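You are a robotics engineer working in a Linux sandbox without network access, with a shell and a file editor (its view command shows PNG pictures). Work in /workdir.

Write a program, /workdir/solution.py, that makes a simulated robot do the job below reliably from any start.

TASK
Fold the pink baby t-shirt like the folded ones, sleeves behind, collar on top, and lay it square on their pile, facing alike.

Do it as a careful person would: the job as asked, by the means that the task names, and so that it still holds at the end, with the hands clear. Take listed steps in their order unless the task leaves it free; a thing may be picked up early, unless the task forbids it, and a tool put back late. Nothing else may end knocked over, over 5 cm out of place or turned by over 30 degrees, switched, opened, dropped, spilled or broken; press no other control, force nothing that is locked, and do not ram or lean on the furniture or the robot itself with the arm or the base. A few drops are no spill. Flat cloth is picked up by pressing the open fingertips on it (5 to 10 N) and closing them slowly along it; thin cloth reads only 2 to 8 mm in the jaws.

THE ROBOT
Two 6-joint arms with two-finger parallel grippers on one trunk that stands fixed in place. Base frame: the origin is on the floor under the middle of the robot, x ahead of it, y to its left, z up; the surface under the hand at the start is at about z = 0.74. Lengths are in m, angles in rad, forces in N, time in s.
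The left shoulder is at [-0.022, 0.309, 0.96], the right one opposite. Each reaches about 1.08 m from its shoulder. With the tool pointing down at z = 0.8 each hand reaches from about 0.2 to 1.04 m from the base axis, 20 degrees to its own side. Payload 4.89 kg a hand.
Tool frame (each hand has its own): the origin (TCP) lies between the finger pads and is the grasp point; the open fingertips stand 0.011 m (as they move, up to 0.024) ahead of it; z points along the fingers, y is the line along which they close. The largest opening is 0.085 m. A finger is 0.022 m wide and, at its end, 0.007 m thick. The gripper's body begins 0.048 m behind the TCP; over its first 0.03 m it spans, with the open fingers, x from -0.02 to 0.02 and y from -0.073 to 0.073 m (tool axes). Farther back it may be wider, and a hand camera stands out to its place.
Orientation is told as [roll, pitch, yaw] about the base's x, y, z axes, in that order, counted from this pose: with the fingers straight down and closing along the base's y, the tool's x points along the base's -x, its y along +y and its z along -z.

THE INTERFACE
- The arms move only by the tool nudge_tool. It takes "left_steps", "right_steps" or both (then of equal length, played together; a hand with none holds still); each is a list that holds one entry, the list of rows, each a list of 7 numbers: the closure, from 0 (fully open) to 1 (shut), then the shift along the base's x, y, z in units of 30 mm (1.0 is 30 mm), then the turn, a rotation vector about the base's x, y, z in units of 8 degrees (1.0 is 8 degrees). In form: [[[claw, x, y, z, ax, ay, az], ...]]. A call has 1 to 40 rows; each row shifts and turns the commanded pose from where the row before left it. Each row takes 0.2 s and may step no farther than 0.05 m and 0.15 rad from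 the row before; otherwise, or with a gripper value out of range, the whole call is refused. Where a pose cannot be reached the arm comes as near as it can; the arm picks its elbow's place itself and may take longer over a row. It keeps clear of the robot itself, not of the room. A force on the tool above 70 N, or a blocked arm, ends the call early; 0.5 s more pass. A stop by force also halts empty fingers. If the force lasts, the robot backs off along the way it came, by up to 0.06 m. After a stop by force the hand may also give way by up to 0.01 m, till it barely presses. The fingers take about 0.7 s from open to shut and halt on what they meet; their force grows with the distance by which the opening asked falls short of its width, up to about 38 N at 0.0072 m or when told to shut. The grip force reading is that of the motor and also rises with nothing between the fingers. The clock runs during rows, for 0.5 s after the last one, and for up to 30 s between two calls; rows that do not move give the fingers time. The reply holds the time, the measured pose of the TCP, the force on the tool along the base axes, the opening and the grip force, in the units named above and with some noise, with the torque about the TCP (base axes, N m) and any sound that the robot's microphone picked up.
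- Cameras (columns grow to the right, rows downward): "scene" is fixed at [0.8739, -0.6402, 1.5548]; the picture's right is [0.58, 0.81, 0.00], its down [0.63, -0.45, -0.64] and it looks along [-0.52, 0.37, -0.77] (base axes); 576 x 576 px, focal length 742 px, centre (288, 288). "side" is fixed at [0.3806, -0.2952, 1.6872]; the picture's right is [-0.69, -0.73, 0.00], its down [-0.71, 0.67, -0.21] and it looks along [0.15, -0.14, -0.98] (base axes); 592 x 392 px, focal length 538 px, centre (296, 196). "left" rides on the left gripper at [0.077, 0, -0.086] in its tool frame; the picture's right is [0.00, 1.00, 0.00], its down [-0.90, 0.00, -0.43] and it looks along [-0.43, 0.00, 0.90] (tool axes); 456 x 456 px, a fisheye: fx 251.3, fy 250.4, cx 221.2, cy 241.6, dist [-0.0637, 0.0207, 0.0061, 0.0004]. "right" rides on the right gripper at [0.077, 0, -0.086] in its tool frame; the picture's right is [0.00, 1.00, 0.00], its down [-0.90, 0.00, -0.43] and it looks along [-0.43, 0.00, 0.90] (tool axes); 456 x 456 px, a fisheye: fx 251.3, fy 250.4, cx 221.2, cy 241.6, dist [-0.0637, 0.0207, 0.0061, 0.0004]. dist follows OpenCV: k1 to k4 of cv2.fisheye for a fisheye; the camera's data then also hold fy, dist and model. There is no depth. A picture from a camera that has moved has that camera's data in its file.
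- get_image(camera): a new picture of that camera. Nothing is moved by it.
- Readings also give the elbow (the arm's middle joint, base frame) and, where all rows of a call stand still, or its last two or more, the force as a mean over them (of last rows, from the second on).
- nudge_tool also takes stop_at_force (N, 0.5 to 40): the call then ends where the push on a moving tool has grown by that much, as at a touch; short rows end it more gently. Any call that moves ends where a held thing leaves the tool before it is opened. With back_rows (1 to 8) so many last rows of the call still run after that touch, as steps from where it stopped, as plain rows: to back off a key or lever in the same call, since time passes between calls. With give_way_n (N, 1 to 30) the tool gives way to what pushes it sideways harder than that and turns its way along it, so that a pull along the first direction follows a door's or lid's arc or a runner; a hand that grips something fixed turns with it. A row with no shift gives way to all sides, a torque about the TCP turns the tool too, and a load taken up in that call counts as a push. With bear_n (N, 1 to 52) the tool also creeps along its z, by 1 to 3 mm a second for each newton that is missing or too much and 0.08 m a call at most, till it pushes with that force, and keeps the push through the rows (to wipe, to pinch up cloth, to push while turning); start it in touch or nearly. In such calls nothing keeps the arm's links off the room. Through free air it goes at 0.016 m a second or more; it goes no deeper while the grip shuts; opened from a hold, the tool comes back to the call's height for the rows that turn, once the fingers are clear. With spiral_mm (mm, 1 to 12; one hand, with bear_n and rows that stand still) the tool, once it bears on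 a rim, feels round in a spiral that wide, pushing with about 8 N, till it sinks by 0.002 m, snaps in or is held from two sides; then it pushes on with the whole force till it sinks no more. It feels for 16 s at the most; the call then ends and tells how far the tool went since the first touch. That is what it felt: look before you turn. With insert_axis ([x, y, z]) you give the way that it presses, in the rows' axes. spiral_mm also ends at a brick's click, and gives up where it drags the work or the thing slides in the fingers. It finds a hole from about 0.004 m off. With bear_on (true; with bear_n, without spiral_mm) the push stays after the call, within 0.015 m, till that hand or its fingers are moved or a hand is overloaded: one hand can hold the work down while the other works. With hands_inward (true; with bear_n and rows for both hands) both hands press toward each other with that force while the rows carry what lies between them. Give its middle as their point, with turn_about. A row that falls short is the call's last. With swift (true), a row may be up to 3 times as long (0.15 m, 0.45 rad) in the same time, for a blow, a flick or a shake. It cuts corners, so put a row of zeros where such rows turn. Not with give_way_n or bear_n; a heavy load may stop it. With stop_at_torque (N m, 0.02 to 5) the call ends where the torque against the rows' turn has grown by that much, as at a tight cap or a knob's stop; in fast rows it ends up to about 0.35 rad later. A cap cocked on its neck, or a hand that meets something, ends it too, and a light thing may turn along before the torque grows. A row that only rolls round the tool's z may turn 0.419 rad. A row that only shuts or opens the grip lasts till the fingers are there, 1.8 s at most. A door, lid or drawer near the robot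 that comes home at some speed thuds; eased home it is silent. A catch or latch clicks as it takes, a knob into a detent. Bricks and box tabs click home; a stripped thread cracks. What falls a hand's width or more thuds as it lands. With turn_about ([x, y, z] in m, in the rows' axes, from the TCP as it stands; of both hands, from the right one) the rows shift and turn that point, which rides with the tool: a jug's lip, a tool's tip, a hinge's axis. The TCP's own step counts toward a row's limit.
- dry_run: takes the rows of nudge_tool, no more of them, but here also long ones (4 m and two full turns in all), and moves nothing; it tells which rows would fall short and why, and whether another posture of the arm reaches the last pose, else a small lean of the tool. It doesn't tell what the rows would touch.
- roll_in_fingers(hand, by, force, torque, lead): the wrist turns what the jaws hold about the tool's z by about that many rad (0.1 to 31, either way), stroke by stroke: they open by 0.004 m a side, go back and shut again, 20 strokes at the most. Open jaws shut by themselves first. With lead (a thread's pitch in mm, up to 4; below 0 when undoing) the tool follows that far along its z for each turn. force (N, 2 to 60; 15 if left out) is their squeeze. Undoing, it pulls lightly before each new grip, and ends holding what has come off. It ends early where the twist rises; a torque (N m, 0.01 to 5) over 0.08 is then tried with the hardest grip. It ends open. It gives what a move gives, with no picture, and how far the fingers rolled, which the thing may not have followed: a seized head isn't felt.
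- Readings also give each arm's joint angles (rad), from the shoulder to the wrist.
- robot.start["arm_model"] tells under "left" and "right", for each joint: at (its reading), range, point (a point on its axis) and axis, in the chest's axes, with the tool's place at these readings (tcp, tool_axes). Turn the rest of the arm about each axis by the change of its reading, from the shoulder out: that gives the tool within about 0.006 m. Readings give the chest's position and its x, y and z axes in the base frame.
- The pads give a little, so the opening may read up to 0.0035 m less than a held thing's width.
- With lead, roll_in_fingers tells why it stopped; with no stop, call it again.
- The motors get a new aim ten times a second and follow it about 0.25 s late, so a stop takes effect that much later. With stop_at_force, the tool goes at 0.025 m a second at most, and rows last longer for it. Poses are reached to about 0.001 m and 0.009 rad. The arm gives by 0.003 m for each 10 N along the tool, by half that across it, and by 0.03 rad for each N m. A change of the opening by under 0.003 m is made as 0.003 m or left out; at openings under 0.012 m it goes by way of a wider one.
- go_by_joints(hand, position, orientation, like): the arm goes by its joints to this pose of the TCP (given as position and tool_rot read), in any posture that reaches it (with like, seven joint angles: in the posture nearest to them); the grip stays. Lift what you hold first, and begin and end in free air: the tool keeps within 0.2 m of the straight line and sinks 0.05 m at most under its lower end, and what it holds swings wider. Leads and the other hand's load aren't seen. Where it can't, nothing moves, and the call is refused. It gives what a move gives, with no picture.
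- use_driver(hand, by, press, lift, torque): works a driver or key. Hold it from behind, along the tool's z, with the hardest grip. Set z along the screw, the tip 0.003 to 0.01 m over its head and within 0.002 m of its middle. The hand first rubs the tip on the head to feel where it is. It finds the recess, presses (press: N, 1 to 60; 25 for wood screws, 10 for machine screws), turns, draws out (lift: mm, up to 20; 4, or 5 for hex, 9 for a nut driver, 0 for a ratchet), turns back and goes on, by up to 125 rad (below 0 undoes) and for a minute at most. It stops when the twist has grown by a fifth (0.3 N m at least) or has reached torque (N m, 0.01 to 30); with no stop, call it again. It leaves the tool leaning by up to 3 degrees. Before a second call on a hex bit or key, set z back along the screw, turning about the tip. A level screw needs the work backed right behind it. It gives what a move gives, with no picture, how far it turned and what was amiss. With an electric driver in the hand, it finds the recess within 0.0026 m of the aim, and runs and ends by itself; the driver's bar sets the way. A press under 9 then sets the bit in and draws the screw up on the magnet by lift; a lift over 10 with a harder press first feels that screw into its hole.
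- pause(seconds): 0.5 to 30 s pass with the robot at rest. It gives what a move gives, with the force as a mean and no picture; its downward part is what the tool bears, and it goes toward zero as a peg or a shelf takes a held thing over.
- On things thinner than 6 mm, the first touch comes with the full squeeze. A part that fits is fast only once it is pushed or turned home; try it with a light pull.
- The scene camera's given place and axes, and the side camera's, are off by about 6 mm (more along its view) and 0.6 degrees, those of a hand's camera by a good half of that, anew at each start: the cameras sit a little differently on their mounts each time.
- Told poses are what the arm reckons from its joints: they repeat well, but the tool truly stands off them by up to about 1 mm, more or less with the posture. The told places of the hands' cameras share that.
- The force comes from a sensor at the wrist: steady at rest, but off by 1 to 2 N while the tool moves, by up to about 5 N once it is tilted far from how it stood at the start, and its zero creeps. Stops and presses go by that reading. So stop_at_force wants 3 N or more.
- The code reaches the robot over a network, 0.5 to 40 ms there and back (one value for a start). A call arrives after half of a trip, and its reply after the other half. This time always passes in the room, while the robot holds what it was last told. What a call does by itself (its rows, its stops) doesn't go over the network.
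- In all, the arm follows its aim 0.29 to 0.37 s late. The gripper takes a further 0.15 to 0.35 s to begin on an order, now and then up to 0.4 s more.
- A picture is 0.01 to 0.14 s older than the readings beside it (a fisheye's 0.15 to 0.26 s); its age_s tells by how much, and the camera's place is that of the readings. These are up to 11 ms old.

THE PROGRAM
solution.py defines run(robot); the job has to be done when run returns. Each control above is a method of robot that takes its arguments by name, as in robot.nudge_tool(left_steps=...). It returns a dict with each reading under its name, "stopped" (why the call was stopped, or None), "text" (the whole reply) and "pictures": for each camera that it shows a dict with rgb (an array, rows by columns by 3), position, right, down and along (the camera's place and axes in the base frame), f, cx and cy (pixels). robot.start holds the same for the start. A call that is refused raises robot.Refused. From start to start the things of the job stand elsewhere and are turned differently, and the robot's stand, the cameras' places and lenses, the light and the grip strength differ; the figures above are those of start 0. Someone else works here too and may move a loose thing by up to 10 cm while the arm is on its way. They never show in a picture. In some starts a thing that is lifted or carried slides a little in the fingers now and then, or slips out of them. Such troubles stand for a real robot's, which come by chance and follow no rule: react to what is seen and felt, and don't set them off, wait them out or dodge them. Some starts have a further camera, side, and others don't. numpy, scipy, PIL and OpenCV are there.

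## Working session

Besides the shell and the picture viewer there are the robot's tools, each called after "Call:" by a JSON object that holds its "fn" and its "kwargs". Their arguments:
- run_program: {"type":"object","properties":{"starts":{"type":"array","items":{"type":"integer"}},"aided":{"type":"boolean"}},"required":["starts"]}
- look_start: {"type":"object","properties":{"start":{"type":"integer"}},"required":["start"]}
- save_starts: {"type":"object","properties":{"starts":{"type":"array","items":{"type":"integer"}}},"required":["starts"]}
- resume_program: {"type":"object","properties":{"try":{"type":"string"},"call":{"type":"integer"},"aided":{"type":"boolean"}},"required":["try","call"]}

Start 0 reads:
time_s: 0.0
left_position: [0.4708, -0.0534, 1.1016]
left_tool_rot: [0.0, 0.0, 0.0]
left_contact_force: [0.0, 0.0, 0.0]
left_ft_torque: [0.0, 0.0, 0.0]
left_opening: 0.0851
left_grip_force: 0.0
left_joint angles: [0.641, 0.29, 0.0, 1.342, 1.632, 1.571, 0.641]
left_elbow: [0.153, 0.3422, 1.3669]
right_position: [0.4769, -0.5949, 1.0428]
right_tool_rot: [-0.002, -0.002, 0.002]
right_contact_force: [0.0, 0.0, 0.0]
right_ft_torque: [0.0, 0.0, 0.0]
right_opening: 0.0851
right_grip_force: 0.1
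right_joint angles: [-0.698, -0.115, 0.0, 1.937, 1.824, 1.571, -0.7]
right_elbow: [0.0268, -0.3829, 1.382]
chest position: [0.0001, 0.0, 0.96]
chest axes: [[1.0, 0.0004, 0.0], [-0.0004, 1.0, 0.0], [0.0, 0.0, 1.0]]
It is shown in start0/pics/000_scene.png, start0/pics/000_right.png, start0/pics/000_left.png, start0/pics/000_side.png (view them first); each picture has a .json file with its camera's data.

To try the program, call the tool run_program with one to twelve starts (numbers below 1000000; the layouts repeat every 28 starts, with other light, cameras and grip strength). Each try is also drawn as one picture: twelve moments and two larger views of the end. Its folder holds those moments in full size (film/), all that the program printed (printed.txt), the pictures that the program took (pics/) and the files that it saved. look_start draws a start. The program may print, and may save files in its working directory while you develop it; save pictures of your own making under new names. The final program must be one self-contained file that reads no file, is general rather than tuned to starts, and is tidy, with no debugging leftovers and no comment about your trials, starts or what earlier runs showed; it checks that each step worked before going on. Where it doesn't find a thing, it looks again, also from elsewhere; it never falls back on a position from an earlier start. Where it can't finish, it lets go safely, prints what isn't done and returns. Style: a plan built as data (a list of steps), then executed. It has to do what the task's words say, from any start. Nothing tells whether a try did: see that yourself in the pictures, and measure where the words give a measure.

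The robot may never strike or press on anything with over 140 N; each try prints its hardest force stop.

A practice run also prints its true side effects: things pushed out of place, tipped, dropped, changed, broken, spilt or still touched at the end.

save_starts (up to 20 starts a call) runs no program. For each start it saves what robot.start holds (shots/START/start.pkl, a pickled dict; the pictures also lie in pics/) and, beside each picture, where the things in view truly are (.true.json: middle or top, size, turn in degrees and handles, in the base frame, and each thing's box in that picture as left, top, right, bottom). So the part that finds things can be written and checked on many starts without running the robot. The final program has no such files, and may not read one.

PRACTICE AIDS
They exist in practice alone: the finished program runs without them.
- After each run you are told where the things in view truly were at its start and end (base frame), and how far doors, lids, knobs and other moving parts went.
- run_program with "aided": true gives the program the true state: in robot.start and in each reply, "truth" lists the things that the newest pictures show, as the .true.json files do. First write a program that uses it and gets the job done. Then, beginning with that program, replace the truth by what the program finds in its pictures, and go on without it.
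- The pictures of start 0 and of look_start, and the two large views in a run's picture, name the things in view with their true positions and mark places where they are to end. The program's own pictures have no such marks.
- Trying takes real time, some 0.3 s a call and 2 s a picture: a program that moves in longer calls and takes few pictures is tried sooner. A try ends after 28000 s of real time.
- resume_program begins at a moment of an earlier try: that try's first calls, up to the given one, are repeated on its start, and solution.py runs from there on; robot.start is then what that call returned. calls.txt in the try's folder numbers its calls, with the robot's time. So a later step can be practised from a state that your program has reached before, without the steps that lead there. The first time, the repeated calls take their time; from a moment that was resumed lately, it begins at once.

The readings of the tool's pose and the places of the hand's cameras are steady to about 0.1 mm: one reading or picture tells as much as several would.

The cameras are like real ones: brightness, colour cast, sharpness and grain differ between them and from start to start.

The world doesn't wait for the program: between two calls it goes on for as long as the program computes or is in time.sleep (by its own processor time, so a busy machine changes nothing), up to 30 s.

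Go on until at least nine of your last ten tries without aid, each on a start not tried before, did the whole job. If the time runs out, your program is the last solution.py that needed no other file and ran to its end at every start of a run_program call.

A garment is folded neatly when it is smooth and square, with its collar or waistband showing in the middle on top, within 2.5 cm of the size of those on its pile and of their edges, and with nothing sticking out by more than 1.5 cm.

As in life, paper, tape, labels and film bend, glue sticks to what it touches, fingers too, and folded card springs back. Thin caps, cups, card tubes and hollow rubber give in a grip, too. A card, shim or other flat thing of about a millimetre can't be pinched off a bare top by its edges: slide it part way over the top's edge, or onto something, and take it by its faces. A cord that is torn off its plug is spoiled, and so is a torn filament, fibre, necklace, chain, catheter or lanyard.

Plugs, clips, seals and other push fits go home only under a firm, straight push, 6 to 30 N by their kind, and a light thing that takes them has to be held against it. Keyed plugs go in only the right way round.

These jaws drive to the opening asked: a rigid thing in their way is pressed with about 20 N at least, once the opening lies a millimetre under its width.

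```bash
cd /workdir; ls -laR . | head -50; cat start0/pics/*.json; nproc; free -g; python3 -V
```

```text
.:
total 16
drwxr-xr-x  4 agent agent 4096 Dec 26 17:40 .
drwxr-xr-x 22 root  root  4096 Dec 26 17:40 ..
drwxr-xr-x  2 agent agent 4096 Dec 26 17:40 pics
drwxr-xr-x  3 agent agent 4096 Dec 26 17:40 start0

./pics:
total 8
drwxr-xr-x 2 agent agent 4096 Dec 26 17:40 .
drwxr-xr-x 4 agent agent 4096 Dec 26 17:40 ..

./start0:
total 12
drwxr-xr-x 3 agent agent 4096 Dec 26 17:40 .
drwxr-xr-x 4 agent agent 4096 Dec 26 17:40 ..
drwxr-xr-x 2 agent agent 4096 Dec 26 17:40 pics

./start0/pics:
total 1372
drwxr-xr-x 2 agent agent   4096 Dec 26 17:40 .
drwxr-xr-x 3 agent agent   4096 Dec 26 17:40 ..
-rw-r--r-- 1 agent agent    271 Jan  1  1970 000_left.json
-rw-r--r-- 1 agent agent 294848 Jan  1  1970 000_left.png
-rw-r--r-- 1 agent agent    271 Jan  1  1970 000_right.json
-rw-r--r-- 1 agent agent 309218 Jan  1  1970 000_right.png
-rw-r--r-- 1 agent agent    198 Jan  1  1970 000_scene.json
-rw-r--r-- 1 agent agent 459384 Jan  1  1970 000_scene.png
-rw-r--r-- 1 agent agent    200 Jan  1  1970 000_side.json
-rw-r--r-- 1 agent agent 307618 Jan  1  1970 000_side.png
{"position": [0.393, -0.0524, 1.1874], "right": [0.0004, 1.0, 0.0005], "down": [0.9022, -0.0005, 0.4314], "along": [0.4314, 0.0003, -0.9022], "f": 251.3, "cx": 221.2, "cy": 241.6, "fy": 250.4, "dist": [-0.0637, 0.0207, 0.0061, 0.0004], "model": "fisheye", "age_s": 0.213}{"position": [0.3998, -0.5956, 1.129], "right": [-0.0011, 1.0, -0.0009], "down": [0.9019, 0.0014, 0.432], "along": [0.432, -0.0005, -0.9019], "f": 251.3, "cx": 221.2, "cy": 241.6, "fy": 250.4, "dist": [-0.0637, 0.0207, 0.0061, 0.0004], "model": "fisheye", "age_s": 0.189}{"position": [0.8739, -0.6402, 1.5548], "right": [0.5816, 0.8135, 0.0], "down": [0.6275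, -0.4487, -0.6363], "along": [-0.5176, 0.3701, -0.7714], "f": 741.8, "cx": 288.0, "cy": 288.0, "age_s": 0.062}{"position": [0.3806, -0.2952, 1.6872], "right": [-0.6874, -0.7263, 0.0], "down": [-0.7108, 0.6726, -0.2058], "along": [0.1494, -0.1414, -0.9786], "f": 538.5, "cx": 296.0, "cy": 196.0, "age_s": 0.092}2
               total        used        free      shared  buff/cache   available
Mem:               3           0           3           0           0           3
Swap:              0           0           0
Python 3.13.15
```

View /workdir/start0/pics/000_scene.png

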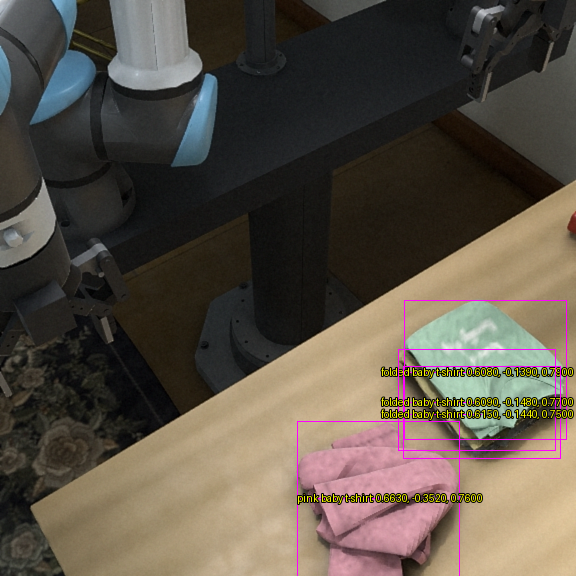

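View /workdir/start0/pics/000_side.png

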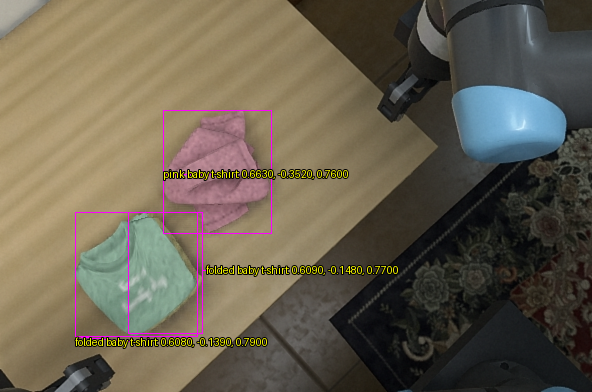

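View /workdir/start0/pics/000_left.png

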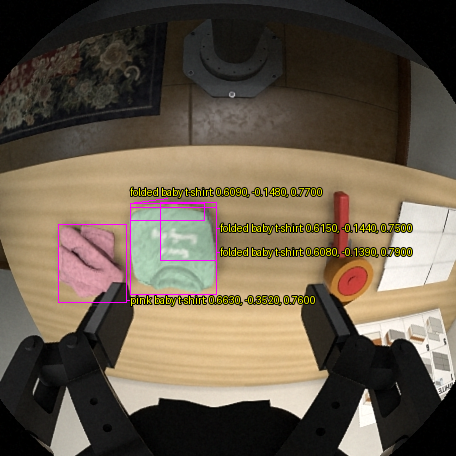

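View /workdir/start0/pics/000_right.png

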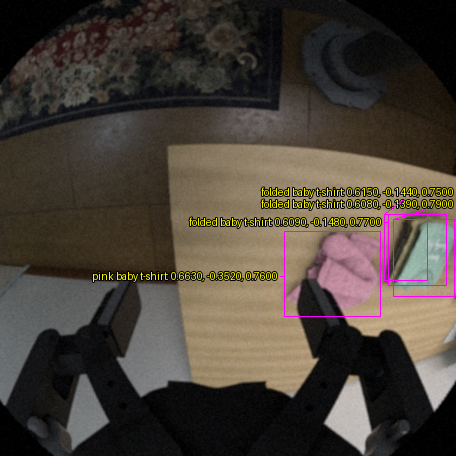

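Call:
{"fn": "save_starts", "kwargs": {"starts": [0,1,2,3,4,5,6,7,8,9,10,11,12,13,14,15,16,17,18,19]}}

```text
shots/0: start.pkl, pics/000_scene.true.json, pics/000_right.true.json, pics/000_left.true.json, pics/000_side.true.json
shots/1: start.pkl, pics/000_scene.true.json, pics/000_right.true.json, pics/000_left.true.json, pics/000_side.true.json
shots/2: start.pkl, pics/000_scene.true.json, pics/000_right.true.json, pics/000_left.true.json, pics/000_side.true.json
shots/3: start.pkl, pics/000_scene.true.json, pics/000_right.true.json, pics/000_left.true.json, pics/000_side.true.json
shots/4: start.pkl, pics/000_scene.true.json, pics/000_right.true.json, pics/000_left.true.json, pics/000_side.true.json
shots/5: start.pkl, pics/000_scene.true.json, pics/000_right.true.json, pics/000_left.true.json, pics/000_side.true.json
shots/6: start.pkl, pics/000_scene.true.json, pics/000_right.true.json, pics/000_left.true.json, pics/000_side.true.json
shots/7: start.pkl, pics/000_scene.true.json, pics/000_right.true.json, pics/000_left.true.json, pics/000_side.true.json
shots/8: start.pkl, pics/000_scene.true.json, pics/000_right.true.json, pics/000_left.true.json, pics/000_side.true.json
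shots/9: start.pkl, pics/000_scene.true.json, pics/000_right.true.json, pics/000_left.true.json, pics/000_side.true.json
shots/10: start.pkl, pics/000_scene.true.json, pics/000_right.true.json, pics/000_left.true.json, pics/000_side.true.json
shots/11: start.pkl, pics/000_scene.true.json, pics/000_right.true.json, pics/000_left.true.json, pics/000_side.true.json
shots/12: start.pkl, pics/000_scene.true.json, pics/000_right.true.json, pics/000_left.true.json, pics/000_side.true.json
shots/13: start.pkl, pics/000_scene.true.json, pics/000_right.true.json, pics/000_left.true.json, pics/000_side.true.json
shots/14: start.pkl, pics/000_scene.true.json, pics/000_right.true.json, pics/000_left.true.json, pics/000_side.true.json
shots/15: start.pkl, pics/000_scene.true.json, pics/000_right.true.json, pics/000_left.true.json, pics/000_side.true.json
shots/16: start.pkl, pics/000_scene.true.json, pics/000_right.true.json, pics/000_left.true.json, pics/000_side.true.json
shots/17: start.pkl, pics/000_scene.true.json, pics/000_right.true.json, pics/000_left.true.json, pics/000_side.true.json
shots/18: start.pkl, pics/000_scene.true.json, pics/000_right.true.json, pics/000_left.true.json, pics/000_side.true.json
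shots/19: start.pkl, pics/000_scene.true.json, pics/000_right.true.json, pics/000_left.true.json, pics/000_side.true.json
```

```bash
cd /workdir; ls; ls shots/0 shots/0/pics; cat shots/0/pics/*scene.true.json; pip list 2>/dev/null; which gcc g++ cc clang
```

```text
pics
shots
start0
shots/0:
pics
start.pkl

shots/0/pics:
000_left.json
000_left.png
000_left.true.json
000_right.json
000_right.png
000_right.true.json
000_scene.json
000_scene.png
000_scene.true.json
000_side.json
000_side.png
000_side.true.json
{"time_s": 0.0, "things": [{"name": "pink baby t-shirt", "centre": [0.663, -0.352, 0.76], "corners": [[0.565, -0.393, 0.759], [0.713, -0.464, 0.749], [0.737, -0.344, 0.752], [0.586, -0.272, 0.744]], "top_z": 0.798, "own_corners": [[0.597, -0.389, 0.741], [0.647, -0.428, 0.744], [0.704, -0.456, 0.741], [0.597, -0.271, 0.743]], "lies_open": 0.28, "neck": [0.692, -0.365, 0.741], "box": [297, 421, 459, 576]}, {"name": "folded baby t-shirt", "centre": [0.608, -0.139, 0.79], "size": [0.163, 0.178, 0.02], "yaw": -92.0, "tilt": 0, "foot_top_z": [0.78, 0.8], "box": [404, 300, 566, 439]}, {"name": "folded baby t-shirt", "centre": [0.609, -0.148, 0.77], "size": [0.163, 0.178, 0.02], "yaw": -91.0, "tilt": 0, "foot_top_z": [0.758, 0.782], "box": [398, 349, 555, 450]}, {"name": "folded baby t-shirt", "centre": [0.615, -0.144, 0.75], "size": [0.163, 0.178, 0.02], "yaw": -94.0, "tilt": 0, "foot_top_z": [0.738, 0.762], "box": [403, 366, 560, 458]}]}which: no gcc in (/usr/local/sbin:/usr/local/bin:/usr/sbin:/usr/bin:/sbin:/bin)
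which: no g++ in (/usr/local/sbin:/usr/local/bin:/usr/sbin:/usr/bin:/sbin:/bin)
which: no cc in (/usr/local/sbin:/usr/local/bin:/usr/sbin:/usr/bin:/sbin:/bin)
which: no clang in (/usr/local/sbin:/usr/local/bin:/usr/sbin:/usr/bin:/sbin:/bin)
```

Call:
{"fn": "save_starts", "kwargs": {"starts": [20,21,22,23,24,25,26,27]}}

```text
shots/20: start.pkl, pics/000_scene.true.json, pics/000_right.true.json, pics/000_left.true.json, pics/000_side.true.json
shots/21: start.pkl, pics/000_scene.true.json, pics/000_right.true.json, pics/000_left.true.json, pics/000_side.true.json
shots/22: start.pkl, pics/000_scene.true.json, pics/000_right.true.json, pics/000_left.true.json, pics/000_side.true.json
shots/23: start.pkl, pics/000_scene.true.json, pics/000_right.true.json, pics/000_left.true.json, pics/000_side.true.json
shots/24: start.pkl, pics/000_scene.true.json, pics/000_right.true.json, pics/000_left.true.json, pics/000_side.true.json
shots/25: start.pkl, pics/000_scene.true.json, pics/000_right.true.json, pics/000_left.true.json, pics/000_side.true.json
shots/26: start.pkl, pics/000_scene.true.json, pics/000_right.true.json, pics/000_left.true.json, pics/000_side.true.json
shots/27: start.pkl, pics/000_scene.true.json, pics/000_right.true.json, pics/000_left.true.json, pics/000_side.true.json
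```

```bash
cd /workdir; python3 -c "
import pickle,json,numpy as np
d=pickle.load(open('shots/0/start.pkl','rb'))
for k,v in d.items():
    if k!='pictures': print(k,v)
print({k:list(v.keys()) for k,v in d['pictures'].items()})
import cv2,scipy;print(cv2.__version__,scipy.__version__,np.__version__)
import pkgutil; print([m.name for m in pkgutil.iter_modules() if 'site-packages' in str(m.module_finder)])
for s in range(28):
    d=pickle.load(open(f'shots/{s}/start.pkl','rb'))
    th={}
    for c in d['pictures']:
        for t in json.load(open(f'shots/{s}/pics/000_{c}.true.json'))['things']:
            th[(t['name'],tuple(t['centre']))]=t
    print(s,list(d['pictures']),d['left_position'],d['right_position'],d['left_tool_rot'],d['chest position'] if 'chest position' in d else '')
    for t in th.values():
        print('    ',{k:v for k,v in t.items() if k not in('box','corners','own_corners')})
"
```

```text
stopped None
text time_s: 0.0
left_position: [0.4708, -0.0534, 1.1016]
left_tool_rot: [0.0, 0.0, 0.0]
left_contact_force: [0.0, 0.0, 0.0]
left_ft_torque: [0.0, 0.0, 0.0]
left_opening: 0.0851
left_grip_force: 0.0
left_joint angles: [0.641, 0.29, 0.0, 1.342, 1.632, 1.571, 0.641]
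left_elbow: [0.153, 0.3422, 1.3669]
right_position: [0.4769, -0.5949, 1.0428]
right_tool_rot: [-0.002, -0.002, 0.002]
right_contact_force: [0.0, 0.0, 0.0]
right_ft_torque: [0.0, 0.0, 0.0]
right_opening: 0.0851
right_grip_force: 0.1
right_joint angles: [-0.698, -0.115, 0.0, 1.937, 1.824, 1.571, -0.7]
right_elbow: [0.0268, -0.3829, 1.382]
chest position: [0.0001, 0.0, 0.96]
chest axes: [[1.0, 0.0004, 0.0], [-0.0004, 1.0, 0.0], [0.0, 0.0, 1.0]]
time_s 0.0
left_position [0.4708, -0.0534, 1.1016]
left_tool_rot [0.0, 0.0, 0.0]
left_contact_force [0.0, 0.0, 0.0]
left_ft_torque [0.0, 0.0, 0.0]
left_opening 0.0851
left_grip_force 0.0
left_joint angles [0.641, 0.29, 0.0, 1.342, 1.632, 1.571, 0.641]
left_elbow [0.153, 0.3422, 1.3669]
right_position [0.4769, -0.5949, 1.0428]
right_tool_rot [-0.002, -0.002, 0.002]
right_contact_force [0.0, 0.0, 0.0]
right_ft_torque [0.0, 0.0, 0.0]
right_opening 0.0851
right_grip_force 0.1
right_joint angles [-0.698, -0.115, 0.0, 1.937, 1.824, 1.571, -0.7]
right_elbow [0.0268, -0.3829, 1.382]
chest position [0.0001, 0.0, 0.96]
chest axes [[1.0, 0.0004, 0.0], [-0.0004, 1.0, 0.0], [0.0, 0.0, 1.0]]
arm_model {'left': {'at': [0.64088, 0.28903, 0.0, 1.34233, 1.63188, 1.57097, 0.64054], 'range': [[-2.96706, 2.96706], [-1.65806, 1.95477], [0.0, 0.0], [0.03491, 2.86234], [-1.15192, 4.76475], [-2.96706, 2.96706], [-3.05433, 3.05433]], 'point': [[0.06, 0.42, 0.0], [-0.0225, 0.3094, 0.0], [-0.0225, 0.3094, 0.0], [0.1529, 0.342, 0.4074], [0.4666, 0.108, 0.3836], [0.3907, 0.0062, 0.3836], [0.4709, -0.0536, 0.2837]], 'axis': [[0.0, 0.0, -1.0], [0.5979, 0.8016, 0.0], [0.0, 0.0, 0.0], [0.5979, 0.8016, 0.0], [-0.5979, -0.8016, 0.0], [0.8016, -0.5979, 0.0005], [-0.0004, 0.0002, 1.0]], 'slides': [False, False, False, False, False, False, False], 'tcp': [0.4709, -0.0536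, 0.1416], 'tool_axes': [[-1.0, 0.0003, -0.0004], [0.0003, 1.0, -0.0002], [0.0004, -0.0002, -1.0]]}, 'right': {'at': [-0.69866, -0.11449, 0.0, 1.93662, 1.82422, 1.57149, -0.6997], 'range': [[-2.96706, 2.96706], [-1.65806, 1.95477], [0.0, 0.0], [0.03491, 2.86234], [-1.15192, 4.76475], [-2.96706, 2.96706], [-3.05433, 3.05433]], 'point': [[0.06, -0.42, 0.0], [0.1488, -0.3143, 0.0], [0.1488, -0.3143, 0.0], [0.0273, -0.3834, 0.4222], [0.318, -0.6276, 0.3247], [0.3997, -0.5304, 0.3247], [0.4764, -0.5949, 0.2249]], 'axis': [[0.0, 0.0, 1.0], [0.6432, 0.7657, 0.0], [0.0, 0.0, 0.0], [0.6432, 0.7657, 0.0], [-0.6432, -0.7657, 0.0], [-0.7657, 0.6432, -0.0021], [0.0012, -0.0018, -1.0]], 'slides': [False, False, False, False, False, False, False], 'tcp': [0.4766, -0.5952, 0.0829], 'tool_axes': [[-1.0, -0.001, -0.0012], [-0.001, 1.0, -0.0018], [0.0012, -0.0018, -1.0]]}}
{'scene': ['position', 'right', 'down', 'along', 'f', 'cx', 'cy', 'age_s', 'rgb'], 'right': ['position', 'right', 'down', 'along', 'f', 'cx', 'cy', 'fy', 'dist', 'model', 'age_s', 'rgb'], 'left': ['position', 'right', 'down', 'along', 'f', 'cx', 'cy', 'fy', 'dist', 'model', 'age_s', 'rgb'], 'side': ['position', 'right', 'down', 'along', 'f', 'cx', 'cy', 'age_s', 'rgb']}
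4.12.0 1.16.1 2.3.5
['OpenGL', 'PIL', 'absl', 'etils', 'fsspec', 'glfw', 'importlib_resources', 'mujoco', 'numpy', 'scipy', 'typing_extensions', 'zipp']
0 ['scene', 'right', 'left', 'side'] [0.4708, -0.0534, 1.1016] [0.4769, -0.5949, 1.0428] [0.0, 0.0, 0.0] [0.0001, 0.0, 0.96]
     {'name': 'pink baby t-shirt', 'centre': [0.663, -0.352, 0.76], 'top_z': 0.798, 'lies_open': 0.28, 'neck': [0.692, -0.365, 0.741]}
     {'name': 'folded baby t-shirt', 'centre': [0.608, -0.139, 0.79], 'size': [0.163, 0.178, 0.02], 'yaw': -92.0, 'tilt': 0, 'foot_top_z': [0.78, 0.8]}
     {'name': 'folded baby t-shirt', 'centre': [0.609, -0.148, 0.77], 'size': [0.163, 0.178, 0.02], 'yaw': -91.0, 'tilt': 0, 'foot_top_z': [0.758, 0.782]}
     {'name': 'folded baby t-shirt', 'centre': [0.615, -0.144, 0.75], 'size': [0.163, 0.178, 0.02], 'yaw': -94.0, 'tilt': 0, 'foot_top_z': [0.738, 0.762]}
1 ['scene', 'right', 'left', 'side'] [0.5605, 0.0056, 1.0887] [0.4574, -0.3982, 1.0159] [0.0, 0.0, 0.0] [-0.0, 0.0, 0.9599]
     {'name': 'pink baby t-shirt', 'centre': [0.79, -0.241, 0.76], 'top_z': 0.798, 'lies_open': 0.28, 'neck': [0.822, -0.241, 0.741]}
     {'name': 'folded baby t-shirt', 'centre': [0.751, 0.026, 0.79], 'size': [0.163, 0.178, 0.02], 'yaw': -123.0, 'tilt': 0, 'foot_top_z': [0.78, 0.8]}
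     {'name': 'folded baby t-shirt', 'centre': [0.747, 0.017, 0.77], 'size': [0.163, 0.178, 0.02], 'yaw': -122.0, 'tilt': 0, 'foot_top_z': [0.758, 0.782]}
     {'name': 'folded baby t-shirt', 'centre': [0.755, 0.021, 0.75], 'size': [0.163, 0.178, 0.02], 'yaw': -124.0, 'tilt': 0, 'foot_top_z': [0.738, 0.762]}
2 ['scene', 'right', 'left', 'side'] [0.5439, 0.1361, 1.0654] [0.5605, -0.4154, 1.0778] [0.0, -0.002, 0.0] [0.0, 0.0001, 0.96]
     {'name': 'pink baby t-shirt', 'centre': [0.621, -0.143, 0.76], 'top_z': 0.798, 'lies_open': 0.28, 'neck': [0.653, -0.139, 0.741]}
     {'name': 'folded baby t-shirt', 'centre': [0.714, 0.207, 0.79], 'size': [0.163, 0.178, 0.02], 'yaw': -107.0, 'tilt': 0, 'foot_top_z': [0.78, 0.8]}
     {'name': 'folded baby t-shirt', 'centre': [0.713, 0.19, 0.77], 'size': [0.163, 0.178, 0.02], 'yaw': -105.0, 'tilt': 0, 'foot_top_z': [0.758, 0.782]}
     {'name': 'folded baby t-shirt', 'centre': [0.719, 0.195, 0.75], 'size': [0.163, 0.178, 0.02], 'yaw': -108.0, 'tilt': 0, 'foot_top_z': [0.738, 0.762]}
3 ['scene', 'right', 'left', 'side'] [0.5568, -0.0662, 1.0627] [0.4102, -0.4602, 1.0078] [-0.004, 0.0, 0.0] [0.0001, 0.0, 0.96]
     {'name': 'pink baby t-shirt', 'centre': [0.614, -0.329, 0.76], 'top_z': 0.798, 'lies_open': 0.28, 'neck': [0.646, -0.326, 0.741]}
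     {'name': 'folded baby t-shirt', 'centre': [0.769, 0.029, 0.79], 'size': [0.163, 0.178, 0.02], 'yaw': -94.0, 'tilt': 0, 'foot_top_z': [0.78, 0.8]}
     {'name': 'folded baby t-shirt', 'centre': [0.77, 0.019, 0.77], 'size': [0.163, 0.178, 0.02], 'yaw': -93.0, 'tilt': 0, 'foot_top_z': [0.758, 0.782]}
     {'name': 'folded baby t-shirt', 'centre': [0.776, 0.022, 0.75], 'size': [0.163, 0.178, 0.02], 'yaw': -96.0, 'tilt': 0, 'foot_top_z': [0.738, 0.762]}
4 ['scene', 'right', 'left', 'side'] [0.4684, -0.0769, 1.0682] [0.4041, -0.5071, 1.0229] [0.002, 0.0, 0.002] [-0.0001, -0.0, 0.9599]
     {'name': 'pink baby t-shirt', 'centre': [0.628, -0.402, 0.76], 'top_z': 0.798, 'lies_open': 0.28, 'neck': [0.66, -0.406, 0.741]}
     {'name': 'folded baby t-shirt', 'centre': [0.741, -0.119, 0.79], 'size': [0.163, 0.178, 0.02], 'yaw': -94.0, 'tilt': 0, 'foot_top_z': [0.78, 0.8]}
     {'name': 'folded baby t-shirt', 'centre': [0.743, -0.129, 0.77], 'size': [0.163, 0.178, 0.02], 'yaw': -93.0, 'tilt': 0, 'foot_top_z': [0.758, 0.782]}
     {'name': 'folded baby t-shirt', 'centre': [0.748, -0.125, 0.75], 'size': [0.163, 0.178, 0.02], 'yaw': -95.0, 'tilt': 0, 'foot_top_z': [0.738, 0.762]}
5 ['scene', 'right', 'left', 'side'] [0.5587, -0.043, 1.0648] [0.4802, -0.5848, 1.0166] [0.0, -0.002, 0.002] [0.0, 0.0002, 0.9599]
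     {'name': 'pink baby t-shirt', 'centre': [0.616, -0.252, 0.76], 'top_z': 0.798, 'lies_open': 0.28, 'neck': [0.648, -0.251, 0.741]}
     {'name': 'folded baby t-shirt', 'centre': [0.655, -0.02, 0.79], 'size': [0.163, 0.178, 0.02], 'yaw': -87.0, 'tilt': 0, 'foot_top_z': [0.78, 0.8]}
     {'name': 'folded baby t-shirt', 'centre': [0.659, -0.026, 0.77], 'size': [0.163, 0.178, 0.02], 'yaw': -86.0, 'tilt': 0, 'foot_top_z': [0.758, 0.782]}
     {'name': 'folded baby t-shirt', 'centre': [0.664, -0.021, 0.75], 'size': [0.163, 0.178, 0.02], 'yaw': -89.0, 'tilt': 0, 'foot_top_z': [0.738, 0.762]}
     {'name': 'red tape gun', 'centre': [0.589, 0.264, 0.769], 'size': [0.307, 0.125, 0.058], 'yaw': 10.0, 'tilt': 0, 'foot_top_z': [0.74, 0.798], 'handles': [[0.5, 0.231, 0.769]]}
6 ['scene', 'right', 'left', 'side'] [0.5602, 0.0214, 1.0575] [0.5382, -0.5303, 1.0749] [0.0, 0.0, 0.0] [-0.0, 0.0001, 0.9597]
     {'name': 'pink baby t-shirt', 'centre': [0.664, -0.265, 0.76], 'top_z': 0.798, 'lies_open': 0.28, 'neck': [0.695, -0.273, 0.741]}
     {'name': 'folded baby t-shirt', 'centre': [0.528, 0.073, 0.79], 'size': [0.163, 0.178, 0.02], 'yaw': -81.0, 'tilt': 0, 'foot_top_z': [0.78, 0.8]}
     {'name': 'folded baby t-shirt', 'centre': [0.533, 0.071, 0.77], 'size': [0.163, 0.178, 0.02], 'yaw': -80.0, 'tilt': 0, 'foot_top_z': [0.758, 0.782]}
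     {'name': 'folded baby t-shirt', 'centre': [0.537, 0.078, 0.75], 'size': [0.163, 0.178, 0.02], 'yaw': -83.0, 'tilt': 0, 'foot_top_z': [0.738, 0.762]}
7 ['scene', 'right', 'left', 'side'] [0.5085, 0.2356, 1.007] [0.7001, -0.294, 1.0056] [0.0, 0.0, 0.0] [0.0, 0.0, 0.9599]
     {'name': 'pink baby t-shirt', 'centre': [0.805, -0.015, 0.76], 'top_z': 0.798, 'lies_open': 0.27, 'neck': [0.826, -0.04, 0.741]}
8 ['scene', 'right', 'left', 'side'] [0.5567, 0.0692, 1.0551] [0.6038, -0.4899, 1.0458] [0.0, 0.0, 0.002] [-0.0, 0.0, 0.96]
     {'name': 'pink baby t-shirt', 'centre': [0.687, -0.181, 0.76], 'top_z': 0.798, 'lies_open': 0.28, 'neck': [0.719, -0.181, 0.741]}
     {'name': 'folded baby t-shirt', 'centre': [0.749, 0.04, 0.79], 'size': [0.163, 0.178, 0.02], 'yaw': -67.0, 'tilt': 0, 'foot_top_z': [0.78, 0.8]}
     {'name': 'folded baby t-shirt', 'centre': [0.753, 0.038, 0.77], 'size': [0.163, 0.178, 0.02], 'yaw': -66.0, 'tilt': 0, 'foot_top_z': [0.758, 0.782]}
     {'name': 'folded baby t-shirt', 'centre': [0.756, 0.047, 0.75], 'size': [0.163, 0.178, 0.02], 'yaw': -69.0, 'tilt': 0, 'foot_top_z': [0.738, 0.762]}
     {'name': 'red tape gun', 'centre': [0.639, 0.364, 0.769], 'size': [0.307, 0.125, 0.058], 'yaw': 10.0, 'tilt': 0, 'foot_top_z': [0.74, 0.798], 'handles': [[0.55, 0.331, 0.769]]}
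9 ['scene', 'right', 'left', 'side'] [0.6512, 0.237, 1.0338] [0.6599, -0.364, 1.0219] [0.0, 0.002, 0.0] [0.0001, -0.0, 0.96]
     {'name': 'pink baby t-shirt', 'centre': [0.643, -0.044, 0.76], 'top_z': 0.798, 'lies_open': 0.28, 'neck': [0.674, -0.053, 0.741]}
     {'name': 'folded baby t-shirt', 'centre': [0.739, 0.24, 0.79], 'size': [0.163, 0.178, 0.02], 'yaw': -67.0, 'tilt': 0, 'foot_top_z': [0.78, 0.8]}
     {'name': 'folded baby t-shirt', 'centre': [0.743, 0.237, 0.77], 'size': [0.163, 0.178, 0.02], 'yaw': -66.0, 'tilt': 0, 'foot_top_z': [0.758, 0.782]}
     {'name': 'folded baby t-shirt', 'centre': [0.746, 0.246, 0.75], 'size': [0.163, 0.178, 0.02], 'yaw': -68.0, 'tilt': 0, 'foot_top_z': [0.738, 0.762]}
     {'name': 'red tape gun', 'centre': [0.639, 0.514, 0.769], 'size': [0.307, 0.125, 0.058], 'yaw': 10.0, 'tilt': 0, 'foot_top_z': [0.74, 0.798], 'handles': [[0.55, 0.481, 0.769]]}
10 ['scene', 'right', 'left', 'side'] [0.5598, 0.023, 1.0303] [0.5683, -0.5494, 1.0154] [0.0, 0.0, -0.001] [-0.0, -0.0, 0.9599]
     {'name': 'pink baby t-shirt', 'centre': [0.658, -0.231, 0.76], 'top_z': 0.798, 'lies_open': 0.27, 'neck': [0.69, -0.237, 0.741]}
     {'name': 'folded baby t-shirt', 'centre': [0.724, 0.047, 0.79], 'size': [0.163, 0.178, 0.02], 'yaw': -52.0, 'tilt': 0, 'foot_top_z': [0.78, 0.8]}
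     {'name': 'folded baby t-shirt', 'centre': [0.729, 0.04, 0.77], 'size': [0.163, 0.178, 0.02], 'yaw': -51.0, 'tilt': 0, 'foot_top_z': [0.758, 0.782]}
     {'name': 'folded baby t-shirt', 'centre': [0.729, 0.048, 0.75], 'size': [0.163, 0.178, 0.02], 'yaw': -53.0, 'tilt': 0, 'foot_top_z': [0.738, 0.762]}
     {'name': 'red tape gun', 'centre': [0.689, 0.314, 0.769], 'size': [0.307, 0.125, 0.058], 'yaw': 10.0, 'tilt': 0, 'foot_top_z': [0.74, 0.798], 'handles': [[0.6, 0.281, 0.769]]}
11 ['scene', 'right', 'left', 'side'] [0.6265, 0.1446, 1.0543] [0.5532, -0.3121, 1.016] [0.0, 0.0, 0.0] [-0.0, 0.0, 0.96]
     {'name': 'pink baby t-shirt', 'centre': [0.758, -0.114, 0.76], 'top_z': 0.798, 'lies_open': 0.28, 'neck': [0.785, -0.131, 0.741]}
     {'name': 'folded baby t-shirt', 'centre': [0.854, 0.266, 0.79], 'size': [0.163, 0.178, 0.02], 'yaw': -66.0, 'tilt': 0, 'foot_top_z': [0.78, 0.8]}
     {'name': 'folded baby t-shirt', 'centre': [0.858, 0.263, 0.77], 'size': [0.163, 0.178, 0.02], 'yaw': -65.0, 'tilt': 0, 'foot_top_z': [0.758, 0.782]}
     {'name': 'folded baby t-shirt', 'centre': [0.861, 0.272, 0.75], 'size': [0.163, 0.178, 0.02], 'yaw': -68.0, 'tilt': 0, 'foot_top_z': [0.738, 0.762]}
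12 ['scene', 'right', 'left', 'side'] [0.473, -0.0363, 1.1015] [0.4348, -0.6079, 1.0671] [-0.002, -0.001, 0.002] [-0.0001, -0.0001, 0.9601]
     {'name': 'pink baby t-shirt', 'centre': [0.585, -0.295, 0.76], 'top_z': 0.798, 'lies_open': 0.28, 'neck': [0.612, -0.312, 0.741]}
     {'name': 'folded baby t-shirt', 'centre': [0.617, -0.096, 0.79], 'size': [0.163, 0.178, 0.02], 'yaw': -123.0, 'tilt': 0, 'foot_top_z': [0.78, 0.8]}
     {'name': 'folded baby t-shirt', 'centre': [0.613, -0.104, 0.77], 'size': [0.163, 0.178, 0.02], 'yaw': -122.0, 'tilt': 0, 'foot_top_z': [0.758, 0.782]}
     {'name': 'folded baby t-shirt', 'centre': [0.621, -0.1, 0.75], 'size': [0.163, 0.178, 0.02], 'yaw': -125.0, 'tilt': 0, 'foot_top_z': [0.738, 0.762]}
13 ['scene', 'right', 'left', 'side'] [0.4731, -0.0399, 1.1007] [0.3947, -0.5027, 1.0531] [0.002, 0.0, 0.0] [0.0, -0.0002, 0.9599]
     {'name': 'pink baby t-shirt', 'centre': [0.726, -0.335, 0.76], 'top_z': 0.798, 'lies_open': 0.28, 'neck': [0.757, -0.326, 0.741]}
     {'name': 'folded baby t-shirt', 'centre': [0.628, -0.042, 0.79], 'size': [0.163, 0.178, 0.02], 'yaw': -87.0, 'tilt': 0, 'foot_top_z': [0.78, 0.8]}
     {'name': 'folded baby t-shirt', 'centre': [0.632, -0.047, 0.77], 'size': [0.163, 0.178, 0.02], 'yaw': -86.0, 'tilt': 0, 'foot_top_z': [0.758, 0.782]}
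     {'name': 'folded baby t-shirt', 'centre': [0.637, -0.042, 0.75], 'size': [0.163, 0.178, 0.02], 'yaw': -88.0, 'tilt': 0, 'foot_top_z': [0.738, 0.762]}
14 ['scene', 'right', 'left', 'side'] [0.4655, -0.09, 1.06] [0.3803, -0.4734, 1.0217] [0.0, 0.0, 0.0] [-0.0001, -0.0001, 0.9597]
     {'name': 'pink baby t-shirt', 'centre': [0.721, -0.369, 0.76], 'top_z': 0.798, 'lies_open': 0.28, 'neck': [0.752, -0.379, 0.741]}
     {'name': 'folded baby t-shirt', 'centre': [0.648, -0.103, 0.79], 'size': [0.163, 0.178, 0.02], 'yaw': -118.0, 'tilt': 0, 'foot_top_z': [0.78, 0.8]}
     {'name': 'folded baby t-shirt', 'centre': [0.645, -0.114, 0.77], 'size': [0.163, 0.178, 0.02], 'yaw': -117.0, 'tilt': 0, 'foot_top_z': [0.758, 0.782]}
     {'name': 'folded baby t-shirt', 'centre': [0.653, -0.11, 0.75], 'size': [0.163, 0.178, 0.02], 'yaw': -120.0, 'tilt': 0, 'foot_top_z': [0.738, 0.762]}
15 ['scene', 'right', 'left', 'side'] [0.5599, -0.0248, 1.042] [0.4299, -0.5339, 1.0319] [0.0, 0.0, 0.0] [-0.0, 0.0001, 0.9601]
     {'name': 'pink baby t-shirt', 'centre': [0.698, -0.369, 0.76], 'top_z': 0.798, 'lies_open': 0.28, 'neck': [0.728, -0.381, 0.741]}
     {'name': 'folded baby t-shirt', 'centre': [0.588, -0.041, 0.79], 'size': [0.163, 0.178, 0.02], 'yaw': -103.0, 'tilt': 0, 'foot_top_z': [0.78, 0.8]}
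     {'name': 'folded baby t-shirt', 'centre': [0.588, -0.057, 0.77], 'size': [0.163, 0.178, 0.02], 'yaw': -102.0, 'tilt': 0, 'foot_top_z': [0.758, 0.782]}
     {'name': 'folded baby t-shirt', 'centre': [0.594, -0.052, 0.75], 'size': [0.163, 0.178, 0.02], 'yaw': -104.0, 'tilt': 0, 'foot_top_z': [0.738, 0.762]}
     {'name': 'red tape gun', 'centre': [0.639, 0.264, 0.769], 'size': [0.307, 0.125, 0.058], 'yaw': 10.0, 'tilt': 0, 'foot_top_z': [0.74, 0.798], 'handles': [[0.55, 0.231, 0.769]]}
16 ['scene', 'right', 'left', 'side'] [0.5517, 0.0979, 1.0929] [0.4638, -0.3746, 1.0694] [0.0, 0.0, 0.0] [0.0001, -0.0, 0.96]
     {'name': 'pink baby t-shirt', 'centre': [0.732, -0.203, 0.76], 'top_z': 0.798, 'lies_open': 0.28, 'neck': [0.764, -0.195, 0.741]}
     {'name': 'folded baby t-shirt', 'centre': [0.773, 0.126, 0.79], 'size': [0.163, 0.178, 0.02], 'yaw': -72.0, 'tilt': 0, 'foot_top_z': [0.78, 0.8]}
     {'name': 'folded baby t-shirt', 'centre': [0.778, 0.124, 0.77], 'size': [0.163, 0.178, 0.02], 'yaw': -71.0, 'tilt': 0, 'foot_top_z': [0.758, 0.782]}
     {'name': 'folded baby t-shirt', 'centre': [0.781, 0.132, 0.75], 'size': [0.163, 0.178, 0.02], 'yaw': -73.0, 'tilt': 0, 'foot_top_z': [0.738, 0.762]}
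17 ['scene', 'right', 'left', 'side'] [0.6022, -0.052, 0.9989] [0.3684, -0.47, 1.0785] [0.0, 0.002, 0.0] [-0.0, 0.0001, 0.9601]
     {'name': 'pink baby t-shirt', 'centre': [0.627, -0.395, 0.76], 'top_z': 0.798, 'lies_open': 0.28, 'neck': [0.659, -0.396, 0.741]}
     {'name': 'folded baby t-shirt', 'centre': [0.605, -0.001, 0.79], 'size': [0.163, 0.178, 0.02], 'yaw': -98.0, 'tilt': 0, 'foot_top_z': [0.78, 0.8]}
     {'name': 'folded baby t-shirt', 'centre': [0.605, -0.014, 0.77], 'size': [0.163, 0.178, 0.02], 'yaw': -97.0, 'tilt': 0, 'foot_top_z': [0.758, 0.782]}
     {'name': 'folded baby t-shirt', 'centre': [0.611, -0.01, 0.75], 'size': [0.163, 0.178, 0.02], 'yaw': -99.0, 'tilt': 0, 'foot_top_z': [0.738, 0.762]}
     {'name': 'red tape gun', 'centre': [0.589, 0.214, 0.769], 'size': [0.307, 0.125, 0.058], 'yaw': 10.0, 'tilt': 0, 'foot_top_z': [0.74, 0.798], 'handles': [[0.5, 0.181, 0.769]]}
18 ['scene', 'right', 'left', 'side'] [0.5604, 0.02, 1.0175] [0.4612, -0.5632, 1.048] [0.0, 0.002, 0.002] [-0.0, -0.0001, 0.9598]
     {'name': 'pink baby t-shirt', 'centre': [0.747, -0.421, 0.76], 'top_z': 0.798, 'lies_open': 0.28, 'neck': [0.778, -0.43, 0.741]}
     {'name': 'folded baby t-shirt', 'centre': [0.804, -0.017, 0.79], 'size': [0.163, 0.178, 0.02], 'yaw': -75.0, 'tilt': 0, 'foot_top_z': [0.78, 0.8]}
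     {'name': 'folded baby t-shirt', 'centre': [0.808, -0.019, 0.77], 'size': [0.163, 0.178, 0.02], 'yaw': -74.0, 'tilt': 0, 'foot_top_z': [0.758, 0.782]}
     {'name': 'folded baby t-shirt', 'centre': [0.812, -0.011, 0.75], 'size': [0.163, 0.178, 0.02], 'yaw': -77.0, 'tilt': 0, 'foot_top_z': [0.738, 0.762]}
     {'name': 'red tape gun', 'centre': [0.739, 0.214, 0.769], 'size': [0.307, 0.125, 0.058], 'yaw': 10.0, 'tilt': 0, 'foot_top_z': [0.74, 0.798], 'handles': [[0.65, 0.181, 0.769]]}
19 ['scene', 'right', 'left', 'side'] [0.5551, -0.0769, 1.0509] [0.3674, -0.5542, 1.0078] [0.0, 0.0, 0.0] [-0.0, 0.0, 0.9601]
     {'name': 'pink baby t-shirt', 'centre': [0.746, -0.344, 0.76], 'top_z': 0.798, 'lies_open': 0.28, 'neck': [0.777, -0.335, 0.741]}
     {'name': 'folded baby t-shirt', 'centre': [0.667, -0.047, 0.79], 'size': [0.163, 0.178, 0.02], 'yaw': -126.0, 'tilt': 0, 'foot_top_z': [0.78, 0.8]}
     {'name': 'folded baby t-shirt', 'centre': [0.663, -0.054, 0.77], 'size': [0.163, 0.178, 0.02], 'yaw': -125.0, 'tilt': 0, 'foot_top_z': [0.758, 0.782]}
     {'name': 'folded baby t-shirt', 'centre': [0.67, -0.051, 0.75], 'size': [0.163, 0.178, 0.02], 'yaw': -127.0, 'tilt': 0, 'foot_top_z': [0.738, 0.762]}
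     {'name': 'red tape gun', 'centre': [0.689, 0.214, 0.769], 'size': [0.307, 0.125, 0.058], 'yaw': 10.0, 'tilt': 0, 'foot_top_z': [0.74, 0.798], 'handles': [[0.6, 0.181, 0.769]]}
20 ['scene', 'right', 'left', 'side'] [0.5898, 0.2156, 1.009] [0.5952, -0.2954, 1.0324] [0.0, 0.0, 0.0] [0.0, 0.0001, 0.9599]
     {'name': 'pink baby t-shirt', 'centre': [0.804, -0.065, 0.76], 'top_z': 0.798, 'lies_open': 0.28, 'neck': [0.836, -0.065, 0.741]}
     {'name': 'folded baby t-shirt', 'centre': [0.845, 0.216, 0.79], 'size': [0.163, 0.178, 0.02], 'yaw': -111.0, 'tilt': 0, 'foot_top_z': [0.78, 0.8]}
     {'name': 'folded baby t-shirt', 'centre': [0.843, 0.2, 0.77], 'size': [0.163, 0.178, 0.02], 'yaw': -110.0, 'tilt': 0, 'foot_top_z': [0.758, 0.782]}
     {'name': 'folded baby t-shirt', 'centre': [0.85, 0.205, 0.75], 'size': [0.163, 0.178, 0.02], 'yaw': -113.0, 'tilt': 0, 'foot_top_z': [0.738, 0.762]}
21 ['scene', 'right', 'left', 'side'] [0.4708, -0.055, 1.101] [0.3878, -0.5067, 1.041] [0.0, 0.0, 0.0] [-0.0, -0.0002, 0.9601]
     {'name': 'pink baby t-shirt', 'centre': [0.763, -0.355, 0.76], 'top_z': 0.798, 'lies_open': 0.28, 'neck': [0.795, -0.356, 0.741]}
     {'name': 'folded baby t-shirt', 'centre': [0.76, -0.039, 0.79], 'size': [0.163, 0.178, 0.02], 'yaw': -85.0, 'tilt': 0, 'foot_top_z': [0.78, 0.8]}
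     {'name': 'folded baby t-shirt', 'centre': [0.764, -0.043, 0.77], 'size': [0.163, 0.178, 0.02], 'yaw': -84.0, 'tilt': 0, 'foot_top_z': [0.758, 0.782]}
22 ['scene', 'right', 'left', 'side'] [0.5184, 0.2125, 1.0401] [0.6471, -0.2368, 1.0164] [0.0, 0.002, 0.0] [-0.0, 0.0001, 0.9601]
     {'name': 'pink baby t-shirt', 'centre': [0.775, -0.029, 0.76], 'top_z': 0.798, 'lies_open': 0.28, 'neck': [0.807, -0.028, 0.741]}
     {'name': 'folded baby t-shirt', 'centre': [0.872, 0.314, 0.79], 'size': [0.163, 0.178, 0.02], 'yaw': -125.0, 'tilt': 0, 'foot_top_z': [0.78, 0.8]}
23 ['scene', 'right', 'left', 'side'] [0.5875, 0.2401, 1.1002] [0.528, -0.1895, 1.0816] [0.0, 0.0, 0.0] [-0.0001, -0.0001, 0.9599]
     {'name': 'pink baby t-shirt', 'centre': [0.759, 0.056, 0.76], 'top_z': 0.798, 'lies_open': 0.28, 'neck': [0.788, 0.043, 0.741]}
     {'name': 'folded baby t-shirt', 'centre': [0.815, 0.355, 0.79], 'size': [0.163, 0.178, 0.02], 'yaw': -100.0, 'tilt': 0, 'foot_top_z': [0.78, 0.8]}
     {'name': 'folded baby t-shirt', 'centre': [0.815, 0.34, 0.77], 'size': [0.163, 0.178, 0.02], 'yaw': -99.0, 'tilt': 0, 'foot_top_z': [0.758, 0.782]}
     {'name': 'folded baby t-shirt', 'centre': [0.822, 0.344, 0.75], 'size': [0.163, 0.178, 0.02], 'yaw': -102.0, 'tilt': 0, 'foot_top_z': [0.738, 0.762]}
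24 ['scene', 'right', 'left', 'side'] [0.7147, 0.2773, 0.9979] [0.5783, -0.3987, 1.009] [0.0, -0.002, 0.0] [-0.0001, -0.0001, 0.9603]
     {'name': 'pink baby t-shirt', 'centre': [0.583, -0.098, 0.76], 'top_z': 0.798, 'lies_open': 0.28, 'neck': [0.614, -0.107, 0.741]}
     {'name': 'folded baby t-shirt', 'centre': [0.488, 0.168, 0.79], 'size': [0.163, 0.178, 0.02], 'yaw': -106.0, 'tilt': 0, 'foot_top_z': [0.78, 0.8]}
     {'name': 'folded baby t-shirt', 'centre': [0.487, 0.152, 0.77], 'size': [0.163, 0.178, 0.02], 'yaw': -105.0, 'tilt': 0, 'foot_top_z': [0.758, 0.782]}
     {'name': 'folded baby t-shirt', 'centre': [0.494, 0.156, 0.75], 'size': [0.163, 0.178, 0.02], 'yaw': -107.0, 'tilt': 0, 'foot_top_z': [0.738, 0.762]}
     {'name': 'red tape gun', 'centre': [0.539, 0.514, 0.769], 'size': [0.307, 0.125, 0.058], 'yaw': 10.0, 'tilt': 0, 'foot_top_z': [0.74, 0.798], 'handles': [[0.45, 0.481, 0.769]]}
25 ['scene', 'right', 'left', 'side'] [0.4739, -0.0169, 1.1007] [0.5264, -0.541, 1.0904] [0.0, 0.0, 0.002] [0.0, -0.0001, 0.9602]
     {'name': 'pink baby t-shirt', 'centre': [0.788, -0.324, 0.76], 'top_z': 0.798, 'lies_open': 0.28, 'neck': [0.82, -0.33, 0.741]}
26 ['scene', 'right', 'left', 'side'] [0.668, 0.2324, 1.0296] [0.623, -0.3632, 1.0676] [0.0, 0.0, 0.0] [-0.0001, -0.0002, 0.96]
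     {'name': 'pink baby t-shirt', 'centre': [0.655, -0.112, 0.76], 'top_z': 0.798, 'lies_open': 0.28, 'neck': [0.685, -0.123, 0.741]}
     {'name': 'folded baby t-shirt', 'centre': [0.733, 0.244, 0.79], 'size': [0.163, 0.178, 0.02], 'yaw': -125.0, 'tilt': 0, 'foot_top_z': [0.78, 0.8]}
     {'name': 'folded baby t-shirt', 'centre': [0.728, 0.237, 0.77], 'size': [0.163, 0.178, 0.02], 'yaw': -124.0, 'tilt': 0, 'foot_top_z': [0.758, 0.782]}
     {'name': 'folded baby t-shirt', 'centre': [0.736, 0.24, 0.75], 'size': [0.163, 0.178, 0.02], 'yaw': -126.0, 'tilt': 0, 'foot_top_z': [0.738, 0.762]}
     {'name': 'red tape gun', 'centre': [0.639, 0.514, 0.769], 'size': [0.307, 0.125, 0.058], 'yaw': 10.0, 'tilt': 0, 'foot_top_z': [0.74, 0.798], 'handles': [[0.55, 0.481, 0.769]]}
27 ['scene', 'right', 'left', 'side'] [0.4681, -0.0786, 1.0629] [0.4581, -0.5794, 1.0936] [0.0, 0.0, 0.0] [-0.0001, 0.0001, 0.9599]
     {'name': 'pink baby t-shirt', 'centre': [0.61, -0.374, 0.76], 'top_z': 0.798, 'lies_open': 0.28, 'neck': [0.638, -0.39, 0.741]}
     {'name': 'folded baby t-shirt', 'centre': [0.639, -0.072, 0.79], 'size': [0.163, 0.178, 0.02], 'yaw': -63.0, 'tilt': 0, 'foot_top_z': [0.78, 0.8]}
     {'name': 'folded baby t-shirt', 'centre': [0.643, -0.077, 0.77], 'size': [0.163, 0.178, 0.02], 'yaw': -62.0, 'tilt': 0, 'foot_top_z': [0.758, 0.782]}
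     {'name': 'folded baby t-shirt', 'centre': [0.646, -0.067, 0.75], 'size': [0.163, 0.178, 0.02], 'yaw': -64.0, 'tilt': 0, 'foot_top_z': [0.738, 0.762]}
     {'name': 'red tape gun', 'centre': [0.589, 0.164, 0.769], 'size': [0.307, 0.125, 0.058], 'yaw': 10.0, 'tilt': 0, 'foot_top_z': [0.74, 0.798], 'handles': [[0.5, 0.131, 0.769]]}
```

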